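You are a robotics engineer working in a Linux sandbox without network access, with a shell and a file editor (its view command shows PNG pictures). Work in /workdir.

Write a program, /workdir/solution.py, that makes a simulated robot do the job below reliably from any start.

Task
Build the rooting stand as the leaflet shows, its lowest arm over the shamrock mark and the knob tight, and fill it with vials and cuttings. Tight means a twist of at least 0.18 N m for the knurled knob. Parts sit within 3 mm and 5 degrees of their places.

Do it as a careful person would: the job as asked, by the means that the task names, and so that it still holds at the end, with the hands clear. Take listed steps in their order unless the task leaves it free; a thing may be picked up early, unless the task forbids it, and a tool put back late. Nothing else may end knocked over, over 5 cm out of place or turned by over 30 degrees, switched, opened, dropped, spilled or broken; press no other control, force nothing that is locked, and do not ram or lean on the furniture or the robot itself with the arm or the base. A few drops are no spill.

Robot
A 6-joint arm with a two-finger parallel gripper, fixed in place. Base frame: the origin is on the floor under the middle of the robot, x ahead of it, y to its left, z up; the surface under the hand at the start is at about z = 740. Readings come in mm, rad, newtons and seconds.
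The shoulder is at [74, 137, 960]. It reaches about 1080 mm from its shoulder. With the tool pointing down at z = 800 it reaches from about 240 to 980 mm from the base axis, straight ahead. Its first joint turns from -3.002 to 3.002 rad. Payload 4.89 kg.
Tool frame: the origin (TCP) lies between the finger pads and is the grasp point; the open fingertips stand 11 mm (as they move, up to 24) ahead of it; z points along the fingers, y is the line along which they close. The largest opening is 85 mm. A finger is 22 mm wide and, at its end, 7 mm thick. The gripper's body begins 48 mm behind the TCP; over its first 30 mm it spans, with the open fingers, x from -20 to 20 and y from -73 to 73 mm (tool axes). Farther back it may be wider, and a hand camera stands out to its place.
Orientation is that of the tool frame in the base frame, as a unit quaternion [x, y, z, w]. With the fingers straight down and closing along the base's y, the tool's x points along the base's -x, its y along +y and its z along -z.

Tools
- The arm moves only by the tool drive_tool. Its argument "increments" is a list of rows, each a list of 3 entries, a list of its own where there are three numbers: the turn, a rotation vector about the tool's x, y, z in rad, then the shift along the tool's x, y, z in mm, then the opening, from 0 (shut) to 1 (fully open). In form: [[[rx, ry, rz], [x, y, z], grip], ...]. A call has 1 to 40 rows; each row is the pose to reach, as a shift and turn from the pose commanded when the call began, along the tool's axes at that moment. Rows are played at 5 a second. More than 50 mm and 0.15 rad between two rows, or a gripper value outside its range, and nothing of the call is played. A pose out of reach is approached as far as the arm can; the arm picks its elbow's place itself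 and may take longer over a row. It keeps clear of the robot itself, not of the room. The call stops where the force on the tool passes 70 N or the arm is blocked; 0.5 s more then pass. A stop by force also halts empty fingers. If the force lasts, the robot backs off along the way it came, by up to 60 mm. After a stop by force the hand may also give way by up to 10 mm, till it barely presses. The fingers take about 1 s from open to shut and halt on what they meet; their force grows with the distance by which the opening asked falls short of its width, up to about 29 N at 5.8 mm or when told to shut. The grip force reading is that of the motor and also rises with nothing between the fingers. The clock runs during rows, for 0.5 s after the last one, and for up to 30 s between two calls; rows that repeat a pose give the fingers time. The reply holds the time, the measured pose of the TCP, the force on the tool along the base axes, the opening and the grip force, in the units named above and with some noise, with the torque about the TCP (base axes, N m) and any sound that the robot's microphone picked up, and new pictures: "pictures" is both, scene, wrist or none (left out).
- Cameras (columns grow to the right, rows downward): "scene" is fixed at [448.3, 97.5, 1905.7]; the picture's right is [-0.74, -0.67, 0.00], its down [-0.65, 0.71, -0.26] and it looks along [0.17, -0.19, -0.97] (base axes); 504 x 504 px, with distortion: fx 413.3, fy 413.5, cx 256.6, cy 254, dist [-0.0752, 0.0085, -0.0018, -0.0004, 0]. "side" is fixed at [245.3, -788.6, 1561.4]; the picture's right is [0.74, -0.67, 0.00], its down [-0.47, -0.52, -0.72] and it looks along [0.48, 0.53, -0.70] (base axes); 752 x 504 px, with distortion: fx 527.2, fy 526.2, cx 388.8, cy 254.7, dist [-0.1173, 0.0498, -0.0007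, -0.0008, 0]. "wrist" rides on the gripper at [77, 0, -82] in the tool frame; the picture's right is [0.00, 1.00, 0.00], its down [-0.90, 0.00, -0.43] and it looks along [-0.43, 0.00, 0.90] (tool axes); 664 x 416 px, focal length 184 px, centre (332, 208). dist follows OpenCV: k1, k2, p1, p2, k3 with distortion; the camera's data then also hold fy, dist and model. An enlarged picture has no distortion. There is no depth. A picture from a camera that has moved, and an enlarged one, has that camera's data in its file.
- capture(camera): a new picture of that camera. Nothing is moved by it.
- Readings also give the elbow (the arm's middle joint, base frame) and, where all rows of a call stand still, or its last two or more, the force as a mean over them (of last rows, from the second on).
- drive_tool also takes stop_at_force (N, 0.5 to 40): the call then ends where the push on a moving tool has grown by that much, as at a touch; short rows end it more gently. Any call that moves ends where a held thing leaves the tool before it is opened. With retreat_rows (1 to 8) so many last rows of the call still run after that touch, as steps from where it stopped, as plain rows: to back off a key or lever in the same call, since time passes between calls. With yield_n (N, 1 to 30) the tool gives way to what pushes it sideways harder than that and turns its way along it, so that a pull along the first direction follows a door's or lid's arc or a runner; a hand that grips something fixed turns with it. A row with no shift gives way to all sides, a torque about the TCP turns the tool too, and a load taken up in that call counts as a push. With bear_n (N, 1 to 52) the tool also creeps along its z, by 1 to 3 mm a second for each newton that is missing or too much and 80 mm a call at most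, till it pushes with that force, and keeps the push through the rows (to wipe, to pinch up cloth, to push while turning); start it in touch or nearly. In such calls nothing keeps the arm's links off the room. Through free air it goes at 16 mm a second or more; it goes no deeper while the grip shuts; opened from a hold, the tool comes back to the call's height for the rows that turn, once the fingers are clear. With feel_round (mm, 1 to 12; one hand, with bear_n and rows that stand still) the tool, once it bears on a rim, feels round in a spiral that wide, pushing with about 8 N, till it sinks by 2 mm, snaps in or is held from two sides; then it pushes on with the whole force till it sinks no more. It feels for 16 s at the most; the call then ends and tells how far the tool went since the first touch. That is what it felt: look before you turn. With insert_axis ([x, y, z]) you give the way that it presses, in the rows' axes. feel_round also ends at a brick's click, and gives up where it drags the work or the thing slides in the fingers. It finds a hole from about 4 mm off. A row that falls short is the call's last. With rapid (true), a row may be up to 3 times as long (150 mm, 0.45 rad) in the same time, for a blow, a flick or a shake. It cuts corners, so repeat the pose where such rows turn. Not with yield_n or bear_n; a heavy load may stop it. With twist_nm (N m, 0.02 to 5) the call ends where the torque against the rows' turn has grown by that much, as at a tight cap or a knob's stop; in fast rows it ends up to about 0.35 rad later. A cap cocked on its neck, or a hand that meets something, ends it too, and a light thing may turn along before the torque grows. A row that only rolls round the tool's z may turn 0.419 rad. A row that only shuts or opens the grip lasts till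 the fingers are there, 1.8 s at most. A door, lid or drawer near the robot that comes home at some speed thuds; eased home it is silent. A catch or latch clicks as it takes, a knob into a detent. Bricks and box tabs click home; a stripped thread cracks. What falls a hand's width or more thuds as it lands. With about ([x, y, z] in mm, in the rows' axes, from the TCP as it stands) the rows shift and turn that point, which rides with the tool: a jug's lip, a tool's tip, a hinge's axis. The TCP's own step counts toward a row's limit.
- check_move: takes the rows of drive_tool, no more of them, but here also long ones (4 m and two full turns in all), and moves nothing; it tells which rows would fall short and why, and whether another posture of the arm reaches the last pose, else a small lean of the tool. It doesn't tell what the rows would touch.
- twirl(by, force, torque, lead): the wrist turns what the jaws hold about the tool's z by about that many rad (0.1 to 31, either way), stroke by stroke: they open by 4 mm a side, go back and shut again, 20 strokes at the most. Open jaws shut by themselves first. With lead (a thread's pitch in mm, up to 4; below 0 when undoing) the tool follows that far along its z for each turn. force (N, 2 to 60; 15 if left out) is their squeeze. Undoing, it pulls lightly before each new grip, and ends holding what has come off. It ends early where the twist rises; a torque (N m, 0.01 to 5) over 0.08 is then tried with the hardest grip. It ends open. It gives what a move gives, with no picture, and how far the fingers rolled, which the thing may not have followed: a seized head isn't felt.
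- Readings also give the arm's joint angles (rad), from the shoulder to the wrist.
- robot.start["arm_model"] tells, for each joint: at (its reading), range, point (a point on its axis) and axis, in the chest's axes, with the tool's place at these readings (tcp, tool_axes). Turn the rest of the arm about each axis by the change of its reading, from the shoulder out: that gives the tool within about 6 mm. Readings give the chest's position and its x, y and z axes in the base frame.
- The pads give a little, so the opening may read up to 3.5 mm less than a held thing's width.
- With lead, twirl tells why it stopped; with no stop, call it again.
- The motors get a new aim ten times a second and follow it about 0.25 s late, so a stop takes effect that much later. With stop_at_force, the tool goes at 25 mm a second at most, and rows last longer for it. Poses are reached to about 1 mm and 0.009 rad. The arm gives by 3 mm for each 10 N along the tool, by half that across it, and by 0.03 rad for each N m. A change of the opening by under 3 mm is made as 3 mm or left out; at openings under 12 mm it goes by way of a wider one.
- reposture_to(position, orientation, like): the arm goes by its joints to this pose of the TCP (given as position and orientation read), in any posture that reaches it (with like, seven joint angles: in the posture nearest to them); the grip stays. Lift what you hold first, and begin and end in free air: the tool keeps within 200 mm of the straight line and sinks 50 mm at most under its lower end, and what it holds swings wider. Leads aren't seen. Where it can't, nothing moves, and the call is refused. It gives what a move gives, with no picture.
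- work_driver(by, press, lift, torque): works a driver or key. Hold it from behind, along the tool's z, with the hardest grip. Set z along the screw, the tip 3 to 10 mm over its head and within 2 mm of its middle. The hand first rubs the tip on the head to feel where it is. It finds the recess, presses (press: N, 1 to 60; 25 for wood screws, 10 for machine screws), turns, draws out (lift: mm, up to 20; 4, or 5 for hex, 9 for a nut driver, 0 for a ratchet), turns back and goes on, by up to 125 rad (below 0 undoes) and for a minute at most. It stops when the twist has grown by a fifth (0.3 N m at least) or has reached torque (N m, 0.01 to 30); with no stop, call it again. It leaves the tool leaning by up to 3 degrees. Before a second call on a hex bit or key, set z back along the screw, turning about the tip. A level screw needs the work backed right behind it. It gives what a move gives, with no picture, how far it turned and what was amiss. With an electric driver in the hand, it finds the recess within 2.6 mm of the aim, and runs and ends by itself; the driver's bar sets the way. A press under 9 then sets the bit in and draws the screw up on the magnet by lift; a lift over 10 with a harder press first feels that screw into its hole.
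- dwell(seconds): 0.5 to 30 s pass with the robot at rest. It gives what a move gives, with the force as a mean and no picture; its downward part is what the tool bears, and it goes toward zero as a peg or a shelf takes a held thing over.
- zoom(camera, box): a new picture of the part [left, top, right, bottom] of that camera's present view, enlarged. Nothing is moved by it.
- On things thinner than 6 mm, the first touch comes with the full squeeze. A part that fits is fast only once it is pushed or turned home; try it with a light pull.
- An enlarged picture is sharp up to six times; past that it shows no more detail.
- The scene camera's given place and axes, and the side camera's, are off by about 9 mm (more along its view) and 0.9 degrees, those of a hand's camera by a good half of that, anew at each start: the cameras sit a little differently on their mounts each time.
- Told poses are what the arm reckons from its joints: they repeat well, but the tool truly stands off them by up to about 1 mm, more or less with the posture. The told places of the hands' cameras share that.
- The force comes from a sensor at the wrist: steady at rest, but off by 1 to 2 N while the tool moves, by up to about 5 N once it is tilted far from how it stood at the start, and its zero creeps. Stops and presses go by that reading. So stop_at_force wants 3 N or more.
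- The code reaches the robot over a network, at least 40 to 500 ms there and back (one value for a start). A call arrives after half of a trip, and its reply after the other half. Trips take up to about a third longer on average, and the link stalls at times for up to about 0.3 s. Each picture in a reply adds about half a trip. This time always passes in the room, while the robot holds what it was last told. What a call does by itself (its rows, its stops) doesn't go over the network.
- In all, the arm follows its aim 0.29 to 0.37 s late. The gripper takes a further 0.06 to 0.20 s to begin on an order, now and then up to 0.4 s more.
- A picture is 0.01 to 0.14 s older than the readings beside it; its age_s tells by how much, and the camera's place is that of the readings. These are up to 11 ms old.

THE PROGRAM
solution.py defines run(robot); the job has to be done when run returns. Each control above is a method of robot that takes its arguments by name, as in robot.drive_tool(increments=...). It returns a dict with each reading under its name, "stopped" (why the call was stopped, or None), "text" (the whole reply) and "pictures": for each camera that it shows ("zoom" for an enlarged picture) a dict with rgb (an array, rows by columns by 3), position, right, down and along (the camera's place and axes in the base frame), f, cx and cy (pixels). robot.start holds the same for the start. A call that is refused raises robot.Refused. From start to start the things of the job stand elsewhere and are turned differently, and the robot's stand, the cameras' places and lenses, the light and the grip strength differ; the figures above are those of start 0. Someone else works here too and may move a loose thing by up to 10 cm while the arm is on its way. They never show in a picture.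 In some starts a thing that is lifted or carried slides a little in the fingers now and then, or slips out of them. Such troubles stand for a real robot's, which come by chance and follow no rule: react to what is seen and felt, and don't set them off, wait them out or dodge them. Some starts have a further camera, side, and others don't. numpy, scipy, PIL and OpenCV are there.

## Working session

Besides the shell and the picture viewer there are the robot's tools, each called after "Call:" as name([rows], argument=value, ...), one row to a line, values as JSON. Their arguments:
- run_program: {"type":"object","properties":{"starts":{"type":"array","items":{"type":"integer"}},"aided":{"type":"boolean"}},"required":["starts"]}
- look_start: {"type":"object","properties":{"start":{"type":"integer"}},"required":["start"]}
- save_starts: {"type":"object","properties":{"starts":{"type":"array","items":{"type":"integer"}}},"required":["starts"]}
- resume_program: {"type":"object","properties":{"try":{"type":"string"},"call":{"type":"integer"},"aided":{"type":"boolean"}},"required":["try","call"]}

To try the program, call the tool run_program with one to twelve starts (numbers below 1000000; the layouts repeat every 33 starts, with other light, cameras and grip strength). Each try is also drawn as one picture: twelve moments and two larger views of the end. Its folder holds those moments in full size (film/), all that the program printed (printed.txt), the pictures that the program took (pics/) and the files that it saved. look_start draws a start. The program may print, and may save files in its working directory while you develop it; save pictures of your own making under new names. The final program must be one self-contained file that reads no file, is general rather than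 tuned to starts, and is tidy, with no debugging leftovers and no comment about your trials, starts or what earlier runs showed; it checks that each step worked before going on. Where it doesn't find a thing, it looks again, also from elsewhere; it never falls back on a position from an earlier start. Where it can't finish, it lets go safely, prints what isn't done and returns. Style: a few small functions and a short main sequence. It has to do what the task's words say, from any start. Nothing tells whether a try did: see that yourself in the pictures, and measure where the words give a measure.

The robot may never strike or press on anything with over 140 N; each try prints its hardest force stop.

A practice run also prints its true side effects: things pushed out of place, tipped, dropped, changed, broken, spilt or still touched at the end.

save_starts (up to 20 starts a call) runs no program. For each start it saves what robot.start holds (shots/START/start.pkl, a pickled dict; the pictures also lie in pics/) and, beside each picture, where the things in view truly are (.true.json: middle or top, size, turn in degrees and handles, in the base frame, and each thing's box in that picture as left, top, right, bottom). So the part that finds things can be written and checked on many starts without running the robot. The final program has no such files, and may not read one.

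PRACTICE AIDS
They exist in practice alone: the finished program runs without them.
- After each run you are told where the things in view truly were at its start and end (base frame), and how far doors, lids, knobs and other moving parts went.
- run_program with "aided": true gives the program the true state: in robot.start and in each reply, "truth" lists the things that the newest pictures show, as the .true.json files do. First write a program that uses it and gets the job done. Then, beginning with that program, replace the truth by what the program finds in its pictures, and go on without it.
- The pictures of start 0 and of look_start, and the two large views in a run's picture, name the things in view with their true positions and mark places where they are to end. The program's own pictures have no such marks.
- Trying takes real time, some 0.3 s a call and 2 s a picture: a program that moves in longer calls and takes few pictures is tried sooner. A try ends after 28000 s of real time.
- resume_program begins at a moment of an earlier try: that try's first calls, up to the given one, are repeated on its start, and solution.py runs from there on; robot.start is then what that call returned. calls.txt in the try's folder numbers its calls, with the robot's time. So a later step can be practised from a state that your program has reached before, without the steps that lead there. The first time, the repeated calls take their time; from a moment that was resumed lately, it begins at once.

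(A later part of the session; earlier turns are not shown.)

```bash
cd /workdir && cat dev/p0_dev.py dev/p1_geom.py dev/p2_shapes.py dev/p3_see.py
```

```text
import pickle, time
_LOG = open('trace.txt', 'w'); _KEPT = []; _T0 = time.time()
def _fmt(x):
    import numpy as np
    if isinstance(x, np.ndarray): return str(np.round(x, 2).tolist())
    if isinstance(x, (float, np.floating)): return '%.2f' % x
    if isinstance(x, (list, tuple)): return '[' + ' '.join(map(_fmt, x)) + ']'
    return str(x)
def trace(*a):
    _LOG.write('%4d ' % (time.time() - _T0) + ' '.join(map(_fmt, a)) + '\n'); _LOG.flush()
def keep(picture, hand):
    import cv2
    d = dict(picture); d['rgb'] = cv2.imencode('.png', picture['rgb'])[1]
    b = globals().get('_BENCH'); n = len(_KEPT); _KEPT.append(0)
    st = None if b is None else dict(level=b.level, stand=[(t.kind, t.pose) for t in b.stand], loose=[(t.kind, t.pose) for t in b.loose], boards=[(t.kind, t.pose) for t in b.boards or ()])
    with open('views%d.pkl' % (n // 70), 'ab') as f:
        pickle.dump(dict(n=n, pic=d, tool=hand.pose, width=hand.width, mount=hand.camera.mount, grey=hand.camera.grey, load=hand.load and (hand.load.kind, hand.load.pose), state=st), f)
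    trace('view', n)
import contextlib
import itertools

import cv2
import numpy as np
from scipy import ndimage
from scipy.spatial import ConvexHull, cKDTree
from scipy.spatial.transform import Rotation

# Lengths are in mm, poses are 4 x 4 matrices in the base frame.
UP = np.array([0.0, 0.0, 1.0])
CHANCE = np.random.default_rng(0)


# ---------------------------------------------------------------- geometry

def turn(axis, degrees):
    """Rotation about the x, y or z axis as a pose; degrees may be an array."""
    angle = np.radians(degrees)
    i, j = {"x": (1, 2), "y": (2, 0), "z": (0, 1)}[axis]
    pose = np.zeros(np.shape(angle) + (4, 4)) + np.eye(4)
    pose[..., i, i] = pose[..., j, j] = np.cos(angle)
    pose[..., j, i], pose[..., i, j] = np.sin(angle), -np.sin(angle)
    return pose


def shift(x=0.0, y=0.0, z=0.0):
    offset = np.stack(np.broadcast_arrays(x, y, z), -1)
    pose = np.zeros(offset.shape[:-1] + (4, 4)) + np.eye(4)
    pose[..., :3, 3] = offset
    return pose


def screw(vector):
    """Pose from a shift and a rotation vector; there may be a row of these."""
    pose = shift(*vector.T[:3])
    pose[..., :3, :3] = Rotation.from_rotvec(vector[..., 3:]).as_matrix()
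    return pose


def unscrew(pose):
    return np.r_[pose[:3, 3], Rotation.from_matrix(pose[:3, :3]).as_rotvec()]


def apply(pose, points):
    return points @ np.swapaxes(pose[..., :3, :3], -1, -2) + pose[..., None, :3, 3]


def pointing(heading, tilt):
    """Tool pointing down, then tilted towards its heading; a positive tilt has the camera on top."""
    return turn("z", heading) @ turn("x", 180) @ turn("y", tilt)


def grid(*axes):
    return [a.ravel() for a in np.meshgrid(*axes, indexing="ij")]


def bearing(vector):
    return np.degrees(np.arctan2(vector[1], vector[0]))


inv, norm = np.linalg.inv, np.linalg.norm


# ---------------------------------------------------------------- the arm

class Kinematics:
    """Closed-form model of the arm in its elbow-up, wrist-down posture."""
    UPPER, FORE, SIDE, WRIST, TOOL = 425.0, 392.0, 134.0, 100.0, 242.0
    MOUNT = turn("x", -90) @ turn("z", 180)
    LEAST_LIFT = ((20, 30, 45, 80, 110, 125), (-45, -20, -13, -9, 0, 12))

    def __init__(self, start):
        model = start["arm_model"]
        self.shoulder = np.add(start["chest position"], model["point"][0])
        self.low, self.high = np.degrees(np.delete(model["range"], 2, 0)).T + [[4], [-4]]
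        self.low[[0, 2, 3, 4]], self.high[[0, 2, 4]] = (-104, 14, -38, 14), (120, 150, 143)

    def joints(self, tool):
        """Joint angles in degrees for tool poses; NaN where out of reach or too near the robot's body."""
        wrist = tool[..., :3, 3] - self.TOOL * tool[..., :3, 2] - self.shoulder
        with np.errstate(invalid="ignore"):
            radial = np.sqrt(wrist[..., 0] ** 2 + wrist[..., 1] ** 2 - self.SIDE ** 2)
            pan = np.degrees(np.arctan2(wrist[..., 1], wrist[..., 0]) - np.arctan2(self.SIDE, radial))
            local = turn("z", -pan) @ tool
            pitch = np.arctan2(-local[..., 0, 2], -local[..., 2, 2])
            swing = np.degrees(np.arccos(local[..., 1, 2]))
            out, up = radial - self.WRIST * np.cos(pitch), wrist[..., 2] + self.WRIST * np.sin(pitch)
            elbow = np.arccos((out ** 2 + up ** 2 - self.UPPER ** 2 - self.FORE ** 2) / (2 * self.UPPER * self.FORE))
            lift = np.arctan2(out, up) - np.arctan2(self.FORE * np.sin(elbow), self.UPPER + self.FORE * np.cos(elbow))
            lift, elbow, pitch = np.degrees([lift, elbow, pitch])
            rest = turn("x", swing) @ turn("y", -pitch) @ local @ self.MOUNT.T
            roll = np.degrees(np.arctan2(rest[..., 0, 2], rest[..., 0, 0]))
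            q = np.stack([pan, lift, elbow, lift + elbow - pitch, swing, roll], -1)
            valid = ((q > self.low) & (q < self.high)).all(-1) & (lift > np.interp(pan, *self.LEAST_LIFT))
        valid &= norm(tool[..., :2, 3] - self.shoulder[:2], axis=-1) > 235
        return np.where(valid[..., None], q, np.nan)

    def strain(self, q):
        """A cost that grows as joints near their ends."""
        return (np.clip(1 - np.minimum(q - self.low, self.high - q) / 20, 0, 1) ** 2).sum(-1)

    def frames(self, q):
        """Poses of the forearm's end, the wrist link and the tool."""
        fore = (shift(*self.shoulder) @ turn("z", q[..., 0]) @ turn("y", q[..., 1]) @ shift(z=self.UPPER)
                @ turn("y", q[..., 2]) @ shift(z=self.FORE))
        link = fore @ shift(y=self.SIDE) @ turn("y", -q[..., 3])
        tool = (link @ shift(x=self.WRIST) @ turn("x", -q[..., 4]) @ turn("y", q[..., 5])
                @ shift(y=self.TOOL) @ self.MOUNT)
        return fore, link, tool


# ---------------------------------------------------------------- the things

def circle(radius, z, x=0.0, first=0, last=360):
    angle = np.radians(np.arange(first, last + 1e-6, 10))
    return np.c_[x + radius * np.cos(angle), radius * np.sin(angle), np.full(len(angle), z)]


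def oblong(half_x, half_y, z):
    return np.array([[1, 1, 0], [-1, 1, 0], [-1, -1, 0], [1, -1, 0], [1, 1, 0]]) * [half_x, half_y, 0] + [0.0, 0.0, z]


def lathe(*profile):
    return [circle(radius, z) for radius, z in profile]


def along(loop, spacing):
    """Evenly spaced points on a closed loop, and the loop's direction at each."""
    sides = np.diff(loop, axis=0)
    ends = np.cumsum(norm(sides, axis=1))
    count = int(np.clip(ends[-1] / spacing, 8, 120))
    way = (np.arange(count) + 0.5) * ends[-1] / count
    k = np.searchsorted(ends, way)
    heading = sides[k] / norm(sides[k], axis=1, keepdims=True)
    return loop[k + 1] - heading * (ends[k] - way)[:, None], heading


class Solid:
    """A convex piece of a thing, in one colour; a crisp one has a true outline."""

    def __init__(self, colour, loops, crisp=True):
        self.colour, self.crisp, self.corners = colour, crisp, np.vstack(loops)
        self.faces = np.unique(ConvexHull(self.corners).equations.round(4), axis=0)
        self.low, self.high = self.corners.min(0), self.corners.max(0)

    def depth(self, points):
        """How far inside the points lie; negative outside."""
        return -(points @ self.faces[:, :3].T + self.faces[:, 3]).max(-1)

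    def crossing(self, eye, points, margin):
        """Where the rays from eye enter the solid, 1 being at the points; infinite for a miss."""
        rate = (points - eye) @ self.faces[:, :3].T
        with np.errstate(divide="ignore", invalid="ignore"):
            reach = (margin - self.faces[:, :3] @ eye - self.faces[:, 3]) / rate
        enter, leave = np.where(rate < 0, reach, 0).max(1), np.where(rate >= 0, reach, np.inf).min(1)
        return np.where(enter < leave, enter, np.inf)

    def filling(self, spacing):
        """Points spread through the solid and over its surface."""
        steps = np.maximum(np.ceil((self.high - self.low) / spacing).astype(int), 1) + 1
        points = np.stack(grid(*map(np.linspace, self.low, self.high, steps)), -1)
        points = points[self.depth(points) > -0.7 * spacing]
        for _ in range(3):
            beyond = points @ self.faces[:, :3].T + self.faces[:, 3]
            points = points - np.maximum(beyond.max(1), 0)[:, None] * self.faces[beyond.argmax(1), :3]
        return points


class Shape:
    """Solids and holes in a thing's own frame: z up, the origin under its middle."""

    def __init__(self, solids, holes=(), spacing=3.0):
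        self.solids, self.holes, self.colour = solids, holes, solids[0].colour
        self.cloud = np.vstack([solid.filling(spacing) for solid in solids])
        self.low, self.high = self.cloud.min(0), self.cloud.max(0)
        self.middle, self.radius = (self.low + self.high) / 2, norm(self.high - self.low) / 2


def ring(colour, bore, *profile):
    return Shape([Solid(colour, lathe(*profile))], [lathe((bore, 1), (bore, profile[-1][1] - 1))])


def cutting(colour):
    return Shape([Solid("oak", lathe((13, 0), (13, 13.5))), Solid("oak", lathe((7, -11), (9.2, 0))),
                  Solid("stem", lathe((2, -33), (2, -11))),
                  Solid(colour, lathe((3, 14), (20, 40), (22, 58), (10, 68)), crisp=False)])


def arm_outline(z):
    return np.vstack([circle(17.7, z, 75, -90, 90), oblong(17.5, 17.9, z)[1:3]])


def shamrock_leaf(direction):
    lobes = [circle(3.8, z, 11.7) + [0, y, 0] for y in (-3.7, 3.7) for z in (26, 26.1)] + [[[2, 0, 26]]]
    return Solid("green", [apply(shift(49) @ turn("z", direction), np.vstack(lobes))])


SHAPES = {
    "foot": Shape([Solid("marble", lathe((75, 0), (75, 23), (72, 26))),
                   Solid("post", [oblong(6, 6, 26), oblong(6, 6, 175.5), oblong(4, 4, 181.5)]),
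                   Solid("post", lathe((4, 181.5), (4, 194.5), (3, 195.5))),
                   *map(shamrock_leaf, (68, 180, -68))], spacing=4.0),
    "collar": ring("brass", 9.7, (22, 0), (22, 6.5), (19, 9.5), (15, 11.3), (10, 12)),
    "washer": ring("brass", 9.6, (14.7, 0), (15.7, 1), (15.7, 8), (14.7, 9)),
    "sleeve": ring("green", 9, (13, 0), (14, 1), (14, 39), (13, 40)),
    "spacer": ring("green", 9, (13, 0), (14, 1), (14, 15), (13, 16)),
    "knob": Shape([Solid("green", lathe((15.6, 0), (16, 14.8), (14, 20), (4, 23.2)))]),
    "arm": Shape([Solid("oak", [arm_outline(0), arm_outline(12)])],
                 [[oblong(6.5, 6.5, 0.5), oblong(6.5, 6.5, 11.5)], [circle(12.7, 0.5, 75), circle(12.7, 11.5, 75)]]),
    "vial": Shape([Solid("blue", lathe((15, 60), (15, 72))), Solid("blue", lathe((10.3, 0), (13, 60)))]),
    "spider": cutting("leaf"),
    "purple": cutting("purple"),
    "tall rack": Shape([Solid("wood", [oblong(130, 28, 0), oblong(130, 28, 42)])], spacing=5.0),
    "low rack": Shape([Solid("wood", [oblong(117.5, 28, 0), oblong(117.5, 28, 32)])], spacing=5.0),
    "leaflet": Shape([Solid("paper", [apply(turn("y", -30) @ shift(z=148.5) @ turn("y", 90), oblong(148.5, 210, z))
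                                      for z in (0, -3)])], spacing=8.0),
}
RACKS, CUTTINGS = ("tall rack", "low rack"), ("spider", "purple")
PARTS = {"arm": 4, "collar": 1, "washer": 1, "sleeve": 1, "spacer": 3, "knob": 1, "vial": 4}


class Thing:
    """A shape in a pose. Its support tells how well pictures match it; an odd one does not rest flat on the table."""

    def __init__(self, kind, pose, odd=False):
        self.kind, self.shape, self.pose, self.support = kind, SHAPES[kind], pose, 0.0
        self.odd = odd or kind in CUTTINGS

    @property
    def middle(self):
        return apply(self.pose, self.shape.middle)[0]

    @property
    def cloud(self):
        return apply(self.pose, self.shape.cloud)

    def depth(self, points):
        """How far inside the thing's firm solids the points lie."""
        return np.max([solid.depth(apply(inv(self.pose), points)) for solid in self.shape.solids if solid.crisp], 0)


# ---------------------------------------------------------------- seeing

# Hue, its tolerance and the least saturation, all measured against the table's grey.
COLOURS = {"brass": (-78, 13, 0.30), "post": (-62, 34, 0.13), "wood": (-55, 17, 0.16), "oak": (-57, 15, 0.16),
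           "green": (-150, 28, 0.13), "blue": (137, 35, 0.13), "leaf": (-110, 25, 0.20), "stem": (-102, 30, 0.14),
           "purple": (48, 42, 0.12)}
# The least lightness of what has no colour.
WHITES = {"table": -0.8, "paper": 0.05, "marble": 0.2}


def ramp(value, middle, width):
    return np.clip((value - middle) / width + 0.5, 0, 1)


def tint(rgb):
    level = np.log(rgb + np.float32(4))
    return np.stack([level[..., 0] - level[..., 1], level[..., 2] - level[..., 1], level[..., 1]], -1)


class Camera:
    """The hand camera's place on the tool, and how it sees the table's grey."""

    def __init__(self):
        self.mount = shift(76.7, 0, -81.6) @ turn("y", -25.5) @ turn("z", 90)
        self.grey = np.array([0.0, 0.0, 4.8])


class View:
    """A picture with the tool's pose and the fingers' opening at that moment."""

    def __init__(self, picture, camera, tool, width):
        self.rgb = cv2.GaussianBlur(picture["rgb"], (0, 0), 0.9)
        self.focal, self.centre = picture["f"], np.array([picture["cx"], picture["cy"]]) - 0.5
        self.camera, self.tool, self.gripper = camera, tool, gripper_solids(width)

    @property
    def pose(self):
        return self.tool @ self.camera.mount

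    def project(self, points):
        """Pixels and depths of points."""
        local = (points - self.pose[:3, 3]) @ self.pose[:3, :3]
        depth = np.maximum(local[..., 2], 1)
        return self.focal * local[..., :2] / depth[..., None] + self.centre, depth

    def shows(self, points):
        """Which points lie in the picture and clear of the gripper."""
        pixels, depth = self.project(points)
        shown = (depth > 20) & ((pixels > 4) & (pixels < np.subtract(self.rgb.shape[1::-1], 5))).all(-1)
        for solid in self.gripper:
            corners = self.project(apply(self.tool, solid.corners))[0]
            sides = ConvexHull(corners).equations
            shown[shown] = (pixels[shown] @ sides[:, :2].T + sides[:, 2]).max(-1) > 0
        return shown

    def sample(self, points):
        pixels = self.project(points)[0].astype(np.float32)
        return cv2.remap(self.rgb, pixels, None, cv2.INTER_LINEAR, borderMode=cv2.BORDER_REPLICATE).astype(np.float32)

    def likeness(self, rgb, colour):
        """From 0 to 1: how well pixels match a named colour."""
        red, blue, light = np.moveaxis(tint(rgb) - self.camera.grey, -1, 0)
        saturation = np.hypot(red, blue)
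        if colour in WHITES:
            return ramp(-saturation, -0.17, 0.1) * ramp(light, WHITES[colour], 0.3)
        hue, tolerance, least = COLOURS[colour]
        off = (np.degrees(np.arctan2(blue, red)) - hue + 180) % 360 - 180
        like = ramp(saturation, least, 0.8 * least) * ramp(-abs(off), -tolerance, 0.6 * tolerance)
        return like * (0.5 + 0.5 * ramp(light / 0.2 - off / 6, -0.5, 1.2)) if colour == "oak" else like


def fingertip(width):
    """How far the fingertips stand ahead of the TCP."""
    return np.sqrt(57.15 ** 2 - (width / 2 - 5.1) ** 2) - 32.6


def gripper_solids(width):
    """The two fingers and the palm."""
    tip = fingertip(width)
    return [Solid("", [oblong(13, 5, tip + 2) + [0, side * (width / 2 + 4.2), 0],
                       oblong(15, 10, tip - 45) + [0, side * (width / 2 + 9.2), 0],
                       oblong(22, 25, -60) + [0, side * (width / 4 + 36), 0]])
            for side in (-1, 1)] + [Solid("", [oblong(22, 45, -46), oblong(30, 45, -80)])]


def contours(shape, eye):
    """Loops that bound a shape seen from eye: each piece's points, outward normals and solid."""
    towards = shape.middle - eye
    across = np.linalg.svd(towards[None])[2][1:]
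    pieces = []
    for solid in shape.solids:
        if solid.crisp:
            rays = solid.corners - eye
            flat = rays @ across.T / np.maximum(rays @ towards, 1)[:, None] * 1e5
            hull = cv2.convexHull(flat.astype(np.float32), returnPoints=False)[:, 0]
            pieces.append((solid.corners[np.r_[hull, hull[0]]], solid, None))
    for near, far in shape.holes:
        pieces += [(near, shape.solids[0], far), (far, shape.solids[0], near)]
    for loop, solid, other in pieces:
        points, heading = along(loop, 2.0)
        normals = np.cross(heading, points - eye)
        normals /= np.maximum(norm(normals, axis=1, keepdims=True), 1e-6)
        outward = np.sign(((points - loop.mean(0)) * normals).sum(1, keepdims=True))
        normals *= outward if other is None else -outward
        keep = abs((heading * (points - eye)).sum(1)) < 0.97 * norm(points - eye, axis=1)
        if solid.colour == "marble":
            keep &= points[:, 2] > 22
        if other is not None:
            through = eye + (points - eye) * (other[0, 2] - eye[2]) / (points[:, 2:] - eye[2])
            keep &= np.array([cv2.pointPolygonTest(other[:, :2].astype(np.float32), p, True) > -0.05
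                              for p in through[:, :2]])
        for piece in shape.solids:
            if piece is not solid:
                alike = piece.colour == solid.colour
                keep &= piece.crossing(eye, points, 0.5 if alike else -0.1) > (1e6 if alike else 1)
        yield points[keep], normals[keep], solid


def unhidden(view, points, others):
    """Which points no other thing hides."""
    eye, clear = view.pose[:3, 3], view.shows(points)
    for other in others:
        rays, towards = points[clear] - eye, other.middle - eye
        near = clear.copy()
        near[clear] = (rays @ towards) ** 2 > (towards @ towards - other.shape.radius ** 2) * (rays ** 2).sum(1)
        if near.any():
            local = apply(inv(other.pose), np.vstack([eye, points[near]]))
            clear[near] = np.min([solid.crossing(local[0], local[1:], 0.7) for solid in other.shape.solids], 0) > 1
    return clear


def find_edges(view, points, normals, colour, reach):
    """How far out along the normals a colour (any, for None) ends, how sure that is, and a pixel's size."""
    pixel = view.project(points)[1] / view.focal
    step = np.maximum(reach / 9, 0.8 * pixel)
    offsets = np.arange(-13, 14) * step[:, None]
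    rgb = view.sample(points[:, None] + offsets[..., None] * normals[:, None])
    slope = norm(rgb[:, 4:-2] - rgb[:, 2:-4], axis=-1)
    gate = np.ones_like(slope)
    if colour:
        like = view.likeness(rgb, colour)
        inside, outside = np.maximum(like[:, :-6], like[:, 1:-5]), np.minimum(like[:, 6:], like[:, 5:-1])
        gate = inside * (1 - (0.85 if colour in ("wood", *WHITES) else 1) * outside)
    window = np.exp(-0.5 * (offsets[:, 3:-3] / np.maximum(reach, 2.5 * pixel)[:, None]) ** 2)
    rows, best = np.arange(len(points)), (np.sqrt(slope) * gate * window)[:, 1:-1].argmax(1) + 1
    before, at, after = (slope[rows, best + k] for k in (-1, 0, 1))
    fraction = np.clip(0.5 * (after - before) / np.maximum(2 * at - before - after, 1e-3), -0.7, 0.7)
    return (best - 10 + fraction) * step, ramp(gate[rows, best], 0.25, 0.5) * ramp(at, 5, 6), pixel


def measure(thing, view, others, reach, coloured=True):
    """The thing's expected outline in a view against the picture: points, normals, offsets, sureness, pixel size."""
    found = [np.zeros((0, 9))]
    if view.project(thing.middle)[1] > 20:
        for points, normals, solid in contours(thing.shape, apply(inv(thing.pose), view.pose[:3, 3])[0]):
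            points, normals = apply(thing.pose, points), normals @ thing.pose[:3, :3].T
            seen = unhidden(view, points, others)
            if seen.any():
                edges = find_edges(view, points[seen], normals[seen], solid.colour if coloured else None, reach)
                found.append(np.column_stack([points[seen], normals[seen], *edges]))
    found = np.vstack(found)
    return found[:, :3], found[:, 3:6], *found[:, 6:].T


def leverage(frame, points, normals):
    """How far small shifts and turns about a frame's axes move points along their normals."""
    normals = normals @ frame[:3, :3]
    return np.c_[normals, np.cross(apply(inv(frame), points), normals)]


def solve(rows, offsets, sure, pixel, reach, slack, moved):
    """Robust least squares for the step that explains the offsets, held back by slack."""
    noise, step = 4 * np.hypot(0.5 * pixel, 0.1), np.zeros(len(slack))
    for scale in (0.7, 0.35, 0.2):
        misfit = (offsets - rows @ step) / np.maximum(scale * reach, 0.35 * noise)
        weighted = rows.T * sure / (1 + misfit ** 2) ** 2 / noise ** 2
        step = np.linalg.solve(weighted @ rows + np.diag(slack ** -2), weighted @ offsets - moved / slack ** 2)
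    return step


def agreement(offsets, sure, pixel):
    return (sure * np.exp(-0.5 * (offsets / np.hypot(pixel, 0.5)) ** 2)).sum() / max(len(sure), 25)


def in_place(thing, view, others):
    """Whether a view shows a thing just where it is thought to be, by its colour or, in glare, by its outline."""
    others = [other for other in others if other is not thing]
    return (agreement(*measure(thing, view, others, 1.5)[2:]) > 0.3
            or agreement(*measure(thing, view, others, 4, coloured=False)[2:]) > 0.42)


def fit(thing, views, slack, others=(), reaches=(8, 4, 2, 1), riders=(), held=False):
    """Moves a thing, and what rides on it, until the outlines match the views; the match is its support.

    slack tells how freely it may shift (mm) and turn (degrees) about its middle, along the base's axes.
    For a held thing these are the tool's axes, and its pose is the one in the last view.
    """
    slack, moved, group = np.r_[slack[:3], np.radians(slack[3:])], np.zeros(6), (thing, *riders)
    for reach in (*reaches, reaches[-1]):
        frame, found = shift(*thing.middle), []
        if held:
            frame[:3, :3] = views[-1].tool[:3, :3]
        for view, part in itertools.product(views, group):
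            carry = view.tool @ inv(views[-1].tool) if held else np.eye(4)
            screens = [other for other in dict.fromkeys((*others, *group)) if other is not part]
            points, normals, *edges = measure(Thing(part.kind, carry @ part.pose), view, screens, reach)
            found.append(np.column_stack([leverage(carry @ frame, points, normals), *edges]))
        found = np.vstack(found)
        step = solve(found[:, :6], *found[:, 6:].T, reach, slack, moved)
        moved += step
        for part in group:
            part.pose = frame @ screw(step) @ inv(frame) @ part.pose
    thing.support = agreement(*found[:, 6:].T)
    return thing


def calibrate(camera, foot, views):
    """Finds the camera's true place on the tool together with the foot's pose."""
    slack, moved = np.r_[[8] * 3, [0.02] * 3, 30, 30, 3, 1e-4, 1e-4, 0.5], np.zeros(12)
    for reach in (16, 12, 8, 5, 3, 2, 1, 1):
        found = []
        for view in views:
            points, normals, *edges = measure(foot, view, (), reach)
            found.append(np.column_stack([-leverage(view.pose, points, normals),
                                          leverage(foot.pose, points, normals), *edges]))
        found = np.vstack(found)
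        step = solve(found[:, :12], *found[:, 12:].T, reach, slack, moved)
        camera.mount, foot.pose, moved = camera.mount @ screw(step[:6]), foot.pose @ screw(step[6:]), moved + step
    foot.support = agreement(*found[:, 12:].T)
```

```bash
cd /workdir && cat dev/p4_find.py dev/p5_hand.py
```

```text
# ---------------------------------------------------------------- finding things

# The ways in which each kind can rest on a table, as tilts of its axis.
RESTS = {"foot": (0,), "tall rack": (0,), "low rack": (0,), "arm": (0,), "collar": (0, 180), "washer": (0,), "sleeve": (0, 90),
         "spacer": (0, 90), "knob": (0, 90, 180), "vial": (0, 87)}
ON_TABLE, FREE = (15, 15, 0.3, 0.3, 0.3, 15), (8, 8, 8, 15, 15, 15)
CELL = 3.0


def vote(views, points, colour, screens=()):
    """The share of the views that show a colour at the points."""
    total, count = np.zeros((2, *points.shape[:-1]), np.float32)
    for view in views:
        shown = unhidden(view, points, screens)
        if shown.any():
            total[shown] += view.likeness(view.sample(points)[shown], colour)
            count += shown
    return total / np.maximum(count, min(2, len(views)))


class Patch:
    """A square of the table's plane as some views show it."""

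    def __init__(self, views, centre, radius, level, screens=()):
        steps = np.arange(-radius, radius, CELL)
        self.views, self.level, self.screens = views, level, screens
        self.points = np.stack(np.broadcast_arrays(centre[0] + steps, centre[1] + steps[:, None], level), -1)
        self.grey = vote(views, self.points, "table", screens)
        self.table = ndimage.uniform_filter(self.grey, int(150 / CELL)) > 0.2

    def votes(self, colour, height, known=()):
        return vote(self.views, self.points + height * UP, colour, [*self.screens, *known])

    def peaks(self, answers, least):
        """Places on the table where a stack of answers peaks, each with the layer that peaks there."""
        best = answers.max(0) * self.table
        tops = np.argwhere((best == ndimage.maximum_filter(best, int(33 / CELL))) & (best > least))
        return [(self.points[i, j], answers[:, i, j].argmax()) for i, j in tops[np.argsort(-best[tuple(tops.T)])[:10]]]

    def blobs(self, colour, heights, known=()):
        """Places above the table where the views agree on a spot of some colour that is none of the known things."""
        votes = np.array([self.votes(colour, height, known) ** 2 for height in heights])
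        answers = ndimage.gaussian_filter(votes, (0, 2, 2)) - ndimage.gaussian_filter(votes, (0, 8, 8))
        return [place + heights[k] * UP for place, k in self.peaks(answers, 0.12)]


def stencil(points):
    """A filter that answers to a patch with this outline."""
    half = int(abs(points[:, :2]).max() / CELL) + 4
    patch = np.zeros((2 * half + 1,) * 2, np.uint8)
    cv2.fillConvexPoly(patch, cv2.convexHull(np.round(points[:, :2] / CELL + half).astype(np.int32)), 1)
    border = cv2.dilate(patch, np.ones((5, 5), np.uint8)) - patch
    return patch / patch.sum() - border / border.sum()


def resting(kind, tilt):
    """The pose of a thing that rests at a tilt with its middle over the origin; leaves give way."""
    shape = SHAPES[kind]
    pose = turn("x", tilt) @ shift(*-shape.middle)
    return shift(z=-min(apply(pose, solid.corners)[:, 2].min() for solid in shape.solids if solid.crisp)) @ pose


def guess_resting(kind, patch):
    """Rough poses for things of a kind that rest on the table."""
    shape = SHAPES[kind]
    for tilt in RESTS[kind]:
        rest = resting(kind, tilt)
        body = apply(rest, shape.solids[0].corners if tilt % 180 == 0 else shape.cloud)
        votes = patch.votes(shape.colour, 0.8 * body[:, 2].max())
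        yaws = range(0, 180, 10) if shape.high[0] > 80 or tilt % 180 else [0]
        answers = np.array([cv2.filter2D(votes, -1, stencil(apply(turn("z", yaw), body))) for yaw in yaws])
        for place, k in patch.peaks(answers, 0.3):
            spins = (0, 180) if kind == "arm" or (tilt % 180 and kind in ("vial", "knob")) else (0,)
            for spin, slide in itertools.product(spins, (0, -25, 25) if kind in RACKS else (0,)):
                yield Thing(kind, shift(*place) @ turn("z", yaws[k] + spin) @ shift(slide) @ rest)


def guess_fallen(kind, patch, known):
    """Rough poses for things that may lie anyhow after a fall: those that best fill each spot of their colour."""
    shape = SHAPES[kind]
    body = CHANCE.choice(shape.cloud[shape.solids[0].depth(shape.cloud) < 1], 48) - shape.middle
    probes = body + np.multiply.outer((-2, 5), np.sign(body) * (abs(body) > 0.7 * abs(body).max(0)))
    for place in patch.blobs(shape.colour, range(8, 70, 12), known)[:6]:
        poses = shift(*place)[None]
        for size in np.geomspace(1, 0.06, 9):
            moves = CHANCE.normal(size=(600, 6)) * np.repeat((0.3 * size * shape.radius, 2 * size ** 1.5), 3)
            poses = np.vstack([poses, poses[np.arange(600) % len(poses)] @ screw(moves)])
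            within, around = (vote(patch.views, apply(poses, points), shape.colour, known) for points in probes)
            poses = poses[np.argsort((0.5 * around ** 2 - within ** 2).mean(1))[:15]]
        for flip, roll in itertools.product((0, 180), (0, -20, 20)):
            yield Thing(kind, poses[0] @ turn("y", flip) @ turn("x", roll) @ shift(*-shape.middle), odd=True)


def guess_cuttings(kind, patch):
    """Rough poses for cuttings in any position: leaves first, then the cork and stem that go with them."""
    colour, views = SHAPES[kind].solids[-1].colour, patch.views
    yaw, tilt = np.array([(yaw, tilt) for tilt in range(0, 121, 8)
                          for yaw in np.linspace(0, 360, 1 + int(45 * np.sin(np.radians(tilt))), endpoint=False)]).T
    turns = turn("z", yaw) @ turn("y", tilt)
    cork = np.vstack([circle(9, -3)[:-1:6], circle(9, 3)[3::6], np.outer([-12, 0], UP)])
    stem, leaves = np.outer(np.arange(-36, -19, 4), UP), np.outer(np.arange(18, 50, 4), UP)
    for place in patch.blobs(colour, range(12, 110, 16)):
        poses = np.vstack([shift(*place) @ turns @ shift(z=-way) for way in (24, 32, 40, 48)])
        poses = poses[poses[:, 2, 3] > patch.level + 8]
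        for _ in range(2):
            corks = vote(views, apply(poses, cork), "oak", patch.screens).mean(1)
            scores = (corks ** 2 + 0.4 * vote(views, apply(poses, stem), "stem", patch.screens).mean(1)
                      + 0.4 * vote(views, apply(poses, leaves), colour, patch.screens).mean(1))
            best = poses[scores.argmax()]
            near = turns[turns[:, :3, 2] @ best[:3, 2] > 0.9]
            poses = np.vstack([shift(*best[:3, 3] + offset) @ near for offset in itertools.product((-4, 0, 4), repeat=3)])
        yield Thing(kind, best @ shift(z=-7))


def landmarks(views):
    """Places of the features that two views have in common."""
    sift, marks, found = cv2.SIFT_create(1500, contrastThreshold=0.02), [], [np.zeros((0, 3))]
    for view in views:
        keys, codes = sift.detectAndCompute(cv2.cvtColor(view.rgb, cv2.COLOR_RGB2GRAY), None)
        if len(keys) > 2:
            rays = np.insert((cv2.KeyPoint_convert(keys) - view.centre) / view.focal, 2, 1, axis=1)
            marks.append((view.pose[:3, 3], rays @ view.pose[:3, :3].T / norm(rays, axis=1, keepdims=True), codes))
    for (eye, rays, codes), (other_eye, other_rays, other_codes) in itertools.combinations(marks, 2):
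        pairs = [(a.queryIdx, a.trainIdx) for a, b in cv2.BFMatcher().knnMatch(codes, other_codes, 2)
                 if a.distance < 0.8 * b.distance]
        first, second = np.array(pairs, int).reshape(-1, 2).T
        across, between = np.cross(rays[first], other_rays[second]), other_eye - eye
        sine = norm(across, axis=1) + 1e-9
        way = (np.cross(between, other_rays[second]) * across).sum(1) / sine ** 2
        meet = (sine > 0.15) & (abs(across @ between) < 2 * sine) & (way > 100)
        found.append((eye + rays[first] * way[:, None])[meet])
    return np.vstack(found)


def find_leaflet(views, level):
    """The leaning board that carries most of the features above the table, or None."""
    points, best = landmarks(views) - level * UP, np.zeros((0, 3))
    points = points[(points[:, 2] > 30) & (points[:, 2] < 260)]
    for yaw in range(360):
        lean = turn("z", yaw) @ turn("y", -30)
        local = points @ lean[:3, :3]
        for axis, extent in ((0, 8), (1, 390)) if len(local) else ():
            local = local[np.argsort(local[:, axis])]
            ends = np.searchsorted(local[:, axis], local[:, axis] + extent)
            first = (ends - np.arange(len(ends))).argmax()
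            local = local[first:ends[first]]
        if len(local) > len(best):
            best, facing = local, yaw
    if len(best) < 20:
        return None
    place = shift(np.median(best[:, 0]) / np.cos(np.radians(30)), np.percentile(best[:, 1], (1, 99)).mean(), level)
    return fit(Thing("leaflet", turn("z", facing) @ place), views, (2, 30, 0.3, 0.3, 0.3, 1), reaches=(30, 20, 10))


def find_foot(patch, stand=()):
    """The foot's best match on a patch; stand is the foot as last seen, with the parts on it."""
    marks = [("green", [solid.corners.mean(0) for solid in SHAPES["foot"].solids[-3:]])]
    marks += [("oak", apply(inv(stand[0].pose) @ part.pose, np.outer((30, 40, 50), (1, 0, 0)) + 12 * UP))
              for part in stand if part.kind == "arm"]
    feet = []
    for foot in (*guess_resting("foot", patch), *(Thing("foot", last.pose) for last in stand[:1])):
        poses = foot.pose @ turn("z", np.arange(0, 360, 3))
        scores = sum(vote(patch.views, apply(poses, np.array(points)), colour).mean(1) for colour, points in marks)
        foot.pose = poses[scores.argmax()]
        riders = [Thing(part.kind, foot.pose @ inv(stand[0].pose) @ part.pose) for part in stand[1:]]
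        feet.append(fit(foot, patch.views, ON_TABLE, patch.screens, (12, 8, 4, 2, 1), riders))
    return max(feet, key=lambda foot: foot.support, default=None)


def settle(thing, views, others, level, reaches):
    """Fits a loose thing. A cutting leans, and its plug lies on the table unless it is clearly propped up."""
    slack = FREE if thing.odd else ON_TABLE
    height = apply(thing.pose, thing.shape.solids[0].corners)[:, 2].min() - level
    if thing.kind in CUTTINGS and height < 5:
        thing.pose, slack = shift(z=0.5 - height) @ thing.pose, (8, 8, 0.5, 8, 8, 15)
    return fit(thing, views, slack, others, reaches)


def clash(thing, other):
    """Whether two things would take up the same room."""
    if norm(thing.middle - other.middle) > thing.shape.radius + other.shape.radius:
        return False
    for first, second in ((thing, other), (other, thing)):
        corners = first.shape.solids[0].corners
        if (second.depth(apply(first.pose, (corners + corners.mean(0)) / 2)) > 0.5).mean() > 0.15:
            return True
    return False


def confirm(guesses, patch, known, least):
    """The guesses that the views bear out and that are not known yet, the best matches first."""
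    guesses = [fit(thing, patch.views, FREE if thing.odd else ON_TABLE, known, (10, 5, 2, 1))
               for thing in guesses if not any(clash(thing, other) for other in known)]
    found = []
    for thing in sorted(guesses, key=lambda guess: 0.12 * (guess.pose[2, 2] < -0.9) - guess.support):
        if thing.support > least and not any(clash(thing, other) for other in (*known, *found)):
            found.append(settle(thing, patch.views, known, patch.level, (2, 1)))
    return found


# ---------------------------------------------------------------- moving

OPEN = 85.0
SPARE = 14.0    # how much wider than a thing the fingers open


class Setback(Exception):
    """A step went wrong in a way that a fresh look and another try may mend."""


class Blocked(Setback):
    """The hand did not get where it was sent."""


class Unfinished(Exception):
    """The job cannot be finished."""


def line(start, end, step):
    """Poses on the straight way to end, no more than step mm apart."""
    move = unscrew(inv(start) @ end)
    count = int(max(norm(move[:3]) / step, norm(move[3:]) * 330 / step)) + 1
    return [start @ screw(move * k / count) for k in range(1, count + 1)]


def hand_spheres(opening):
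    """The hand as spheres (x, y, z, radius) in the tool frame, with a little to spare except at the pads."""
    tip, half = fingertip(opening), opening / 2
    finger = [(x, half + 3.5, tip - back, 3.5) for x in (-8, 0, 8) for back in (3, 9, 16, 23, 30)]
    finger += [(x, half + out, tip - back, 8) for x in (-7, 7) for out, back in ((8, 30), (9, 40), (17, 44), (24, 52))]
    finger += [(x, half * share + 12, tip * share - 77 + 32 * share, 9) for x in (-12, 12) for share in (0.3, 0.6, 0.85)]
    finger += [(0, 0.6 * half + 38, 0.5 * tip - 58, 16), (0, 58, -70 - half / 3, 16), (0, 36, -82, 22)]
    body = [(0, 0, z, 42) for z in (-105, -130, -155)] + [(0, 0, z, 57) for z in (-190, -228, -262)]
    body += [(80, 0, -90, 25), (52, 0, -106, 22)] + [(-47, y, z, 20) for y in (-8, 8) for z in (-77, -103)]
    return np.array(finger + [(x, -y, z, r) for x, y, z, r in finger] + body)


FOREARM = np.array([(0, -3, z, 64) for z in range(-375, 0, 25)] + [(0, y, 0, 80) for y in (0, 50)]
                   + [(0, y, -392, 84) for y in (0, 70, 140)])
WRIST = np.array([(-15, 0, 0, 66), (25, 0, 0, 66), (60, 0, 0, 58), (0, -40, 0, 68)])


class Hand:
    """The robot's controls in terms of tool poses.

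    The load is the held thing, posed in the tool frame; lost is a thing that has left the fingers, where it did so.
    """

    def __init__(self, robot):
        self.robot, self.arm, self.camera = robot, Kinematics(robot.start), Camera()
        self.opening, self.load, self.lost = OPEN, None, None
        self.note(robot.start)

    def note(self, reply):
        self.pose = screw(np.r_[reply["position"], Rotation.from_quat(reply["orientation"]).as_rotvec()])
        self.width, self.squeeze = reply["width"], reply["finger_force"]
        self.force, self.twist = np.array(reply["force"]), reply["wrist_torque"][2]
        press = reply.get("text", "").partition("hardest press")[2][:40]  # dev
        if press != getattr(self, "press", ""): self.press = press; trace("PRESS", press); print("PRESS", press)  # dev
        return reply

    @property
    def held(self):
        """The load in the base frame, as a list of one thing or none."""
        return [Thing(self.load.kind, self.pose @ self.load.pose)] if self.load else []

    @property
    def span(self):
        return self.width if self.load else self.opening

    def drive(self, moves, **options):
        rows = [[move[3:].tolist(), move[:3].tolist(), self.opening / OPEN] for move in moves]
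        try:
            return self.note(self.robot.drive_tool(increments=rows, **options))
        except self.robot.Refused as refusal:
            raise Blocked(f"a move was refused: {refusal}") from None

    def play(self, poses, **options):
        """Drives through poses; returns why it was stopped, or None."""
        tolerance = 9
        for _ in range(20):
            moves = [unscrew(inv(self.pose) @ pose) for pose in poses[:40]]
            moves = moves[:1] + list(itertools.takewhile(lambda move: norm(move[3:]) < 2.5, moves[1:]))
            idle, reply = self.force, self.drive(moves, **options)
            misses = np.array([unscrew(inv(pose) @ self.pose) for pose in poses[:len(moves)]])
            miss, alarm = misses[-1], "left the tool" in str(reply["stopped"])
            trace("  play", len(moves), *options.values(), reply["position"], "miss", miss[:3], np.degrees(miss[3:]), "F", self.force, "T", reply["wrist_torque"], "w", self.width, self.squeeze, "t", reply["clock"], reply["stopped"] or "", reply.get("sound") or "")  # dev
            if self.load and self.load.kind not in CUTTINGS and self.width < self.opening + 2:
                self.unload()
                raise Setback("it slipped out")
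            if self.load and alarm:
                self.measure_load()
                nearest = norm(misses * (1, 1, 1, 330, 330, 330), axis=1).argmin()
                poses = [*line(self.pose, poses[nearest], 30), *poses[nearest + 1:]]
            elif reply["stopped"]:
                return reply["stopped"]
            elif norm(miss[:3]) < 4 and norm(miss[3:]) < 0.03:
                poses = poses[len(moves):]
                if not len(poses):
                    return None
            elif norm(self.force - idle) > 8:
                self.drive([miss * min(1, 0.3 * norm(self.force - idle) / norm(miss[:3]), 0.1 / norm(miss[3:]))] * 2)
                break
            elif norm(miss[:3]) < tolerance:
                poses, tolerance = poses[len(moves) - 1:], 0
            else:
                break
        trace("SHORT", reply["text"].split("chest axes")[-1][50:].replace("\n", " | "))  # dev
        return "fell short"

    def glide(self, path):
        if self.play([*path, path[-1], path[-1]]):
            raise Blocked("the way was blocked")

    def move(self, *poses, step=30):
        """Straight moves through free air."""
        self.glide([pose for start, end in zip((self.pose, *poses), poses) for pose in line(start, end, step)])

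    def feel(self, pose, step, force):
        """A straight move that ends at a touch; returns whether it did."""
        return bool(self.play(line(self.pose, pose, step), stop_at_force=force))

    def unload(self):
        """Gives up the load; the fingers open with the next move."""
        self.lost, self.load, self.opening = self.held[0], None, min(self.opening + 9 + SPARE, OPEN)

    def set_fingers(self, opening):
        self.opening = opening
        for _ in range(3):
            before = self.width
            self.play([self.pose] * 3)
            if abs(self.width - before) < 1:
                break

    def pinch(self, opening):
        """Closes on something soft in stages, a little further each time, until it is just felt; else opens again."""
        wide, least = self.opening, opening - 1.5
        for _ in range(6):
            for self.opening in [step for step in (opening + 7, opening + 3.5) if step < wide - 3.2] + [opening]:
                self.play([self.pose] * 3)
            squeezes = [self.note(self.robot.dwell(seconds=0.5))["finger_force"] for _ in range(6)]
            arrived = self.width < opening + 1.2
            trace("pinch", opening, self.width, squeezes)  # dev
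            if arrived and np.mean(squeezes) > 0.4:
                return
            self.set_fingers(wide)
            opening = max(opening - 0.5 * arrived, least)

    def measure_load(self, views=()):
        """Corrects the held thing's pose in the fingers, where it may have slid or swung."""
        views, (start,) = views or [self.shoot(self.pose[:3, 3], 30, True)], self.held

        def refit(pose, slack, reaches):
            return fit(Thing(start.kind, pose), views, slack, reaches=reaches, held=True)

        best = refit(start.pose, (2, 0.3, 2, 0.5, 2 if start.kind in CUTTINGS else 0.8, 0.5), (3, 2, 1))
        narrow = best.support  # dev
        if best.support < 0.6:
            guesses = [refit(shift(z=-drop) @ self.pose @ turn("y", swing) @ self.load.pose, (5, 0.5, 5, 2, 12, 2), (8, 4, 2, 1))
                       for drop, swing in ((0, 0), (7, 0), (0, -15), (0, 15))]
            rival = max(guesses, key=lambda guess: guess.support)
            best = rival if rival.support > max(best.support + 0.12, 0.55) else best
        change = unscrew(inv(self.pose) @ best.pose @ inv(self.load.pose))  # dev
        trace("load", narrow, best.support, (inv(self.pose) @ best.pose - self.load.pose)[:3, 3], np.degrees(change[3:]))  # dev
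        if best.support > 0.3:
            self.load.pose = inv(self.pose) @ best.pose
        elif self.squeeze < 0.6:
            self.unload()
            raise Setback("the fingers are empty")

    def sees(self, tool, points, screens):
        """The share of some points that the camera would see from a tool pose, past the gripper and its load."""
        view = View(self.robot.start["pictures"]["wrist"], self.camera, tool, self.span)
        return unhidden(view, points, [*screens, *(Thing(load.kind, tool @ self.load.pose) for load in self.held)]).mean()

    def shoot(self, centre=None, radius=None, fingers=False):
        """A view of a ball of some radius and perhaps of what the fingers hold, or else of all that lies ahead."""
        box, size = np.array([132.0, 0, 532, 250]), np.array([664, 416])
        if centre is not None:
            corners, focal = [], self.robot.start["pictures"]["wrist"]["f"]
            for middle, reach in [(centre, radius)] + [(apply(self.pose, 14 * UP)[0], 38)] * fingers:
                local = apply(inv(self.pose @ self.camera.mount), middle)[0]
                depth = max(local[2], 1)
                corners += [focal * (local[:2] + side * reach * norm(local) / depth) / depth for side in (-1, 1)]
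            half = size / 2 * np.clip((np.ptp(corners, axis=0) / size).max(), 1 / 6, 1)
            middle = np.clip((np.min(corners, 0) + np.max(corners, 0) + size) / 2, half, size - half)
            box = np.r_[middle - half, middle + half]
        picture = self.robot.zoom(camera="wrist", box=box.tolist())["pictures"]["zoom"]
        keep(picture, self)  # dev
        return View(picture, self.camera, self.pose, self.width)


class Room:
    """The free room among some things, above a floor."""

    def __init__(self, arm, things, floor):
        self.arm, self.floor = arm, floor
        self.tree = cKDTree(np.vstack([np.zeros((1, 3))] + [thing.cloud for thing in things]), 32, balanced_tree=False)

    def gaps(self, tools, opening, load=None):
        """For tool poses: the least gap (negative where blocked or out of reach), and how awkward each is."""
        angles, hand = self.arm.joints(tools), hand_spheres(opening)
        if load is not None:
            points = np.unique((load.cloud / 8).round(), axis=0) * 8
            hand = np.vstack([hand, np.insert(points, 3, 5, axis=1)])
        heights = tools[:, 2, :3] @ hand[:, :3].T + tools[:, 2, 3:] - hand[:, 3] - self.floor
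        least, cost = np.where(np.isnan(angles[:, 0]), -99, heights.min(1)), np.zeros(len(tools))
        free = least > -2
        if free.any():
            parts = (FOREARM, WRIST, hand)
            centres = np.hstack([apply(frame, part[:, :3]) for frame, part in zip(self.arm.frames(angles[free]), parts)])
            radii, gaps = np.vstack(parts)[:, 3], centres[..., 2] - self.floor
            for group, reach in ((radii < 10, 32), (radii >= 10, 110)):
                gaps[:, group] = np.minimum(gaps[:, group], self.tree.query(centres[:, group], distance_upper_bound=reach)[0])
            least[free] = (gaps - radii).min(1)
            crowding = np.clip(1 - (gaps - radii) / np.clip(2 * radii, 5, 30), 0, 2) ** 3
            cost[free] = crowding.sum(1) + 2 * self.arm.strain(angles[free])
        return least, cost

    def cost(self, stages, gap):
        """How awkward tool poses are, summed over stages of (poses, opening); infinite where the gap is too small."""
        total = np.zeros(len(stages[0][0]))
        for tools, opening in stages:
            alive = np.isfinite(total)
            least, cost = self.gaps(tools[alive], opening)
            total[alive] += np.where(least > gap, cost / len(stages), np.inf)
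        return total

    def swing(self, start, end, step):
        """Poses no more than step mm apart: straight on where that needs no turn, else as the joints would go."""
        ends = self.arm.joints(np.array([start, end]))
        straight = np.allclose(start[:3, :3], end[:3, :3]) and np.isfinite(self.arm.joints(np.array(line(start, end, 10)))).all()
        if straight or np.isnan(ends).any():
            return np.array(line(start, end, step))
        poses = self.arm.frames(np.linspace(*ends, 200))[2]
        moves = inv(poses[:-1]) @ poses[1:]
        way = np.maximum(norm(moves[:, :3, 3], axis=1), 330 * Rotation.from_matrix(moves[:, :3, :3]).magnitude())
        way = np.r_[0, np.cumsum(way + 1e-9)]
        shares = np.interp(np.linspace(0, way[-1], int(way[-1] / step) + 2), way, np.linspace(0, 1, 200))[1:]
        return self.arm.frames(ends[0] + np.outer(shares, ends[1] - ends[0]))[2]

    def through(self, stops, step):
        return np.vstack([stops[:1], *(self.swing(a, b, step) for a, b in zip(stops, stops[1:]) if not np.allclose(a, b))])

    def lifted(self, pose, height):
        """A pose raised to a height, straight up if the arm can reach that."""
        rise, inward = max(height - pose[2, 3], 0), (self.arm.shoulder - pose[:3, 3]) * (1, 1, 0)
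        options = [shift(*rise * UP + share * inward) @ pose for share in (0, 0.05, -0.1, 0.1, -0.2, 0.2, 0.3)]
        return next((option for option in options if not np.isnan(self.arm.joints(option)).any()), pose)

    def route(self, start, end, opening, load, headroom):
        """A path from start to end: up, across above headroom and down, bent at random where that is too tight."""
        ends = np.array([start, end])
        end_gaps = self.gaps(ends, opening, load)[0]

        def rated(stops):
            path = self.through(stops, 10)
            gaps, away = self.gaps(path, opening, load)[0], norm(path[:, None, :3, 3] - ends[:, :3, 3], axis=2)
            lack = np.minimum(0.9 * end_gaps.clip(-6) - 1 + 0.1 * away, 25).min(1) - gaps
            return (lack.clip(0, 45) ** 2).sum() + (headroom - stops[2:4, 2, 3]).clip(0).sum(), gaps.min(), stops

        best = (np.inf,)
        for trial in range(300):
            if trial < 8:
                stops = np.array([start, start, *(self.lifted(pose, headroom + 50 * trial) for pose in ends), end, end])
            else:
                stops, size = best[2].copy(), CHANCE.choice((12, 30, 70))
                stops[CHANCE.integers(1, 5)] @= screw(CHANCE.normal(size=6) * np.repeat((size, size / 400), 3))
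            best = min(best, rated(stops), key=lambda rating: rating[0])
            if best[0] <= trial / 2:
                break
        trace("  route", trial, best[0], best[1], end_gaps) if trial > 7 else 0  # dev
        if best[1] < min(end_gaps.min() - 1.5, 1):
            raise Blocked("there is no free way")
        return self.through(best[2], 45)
```

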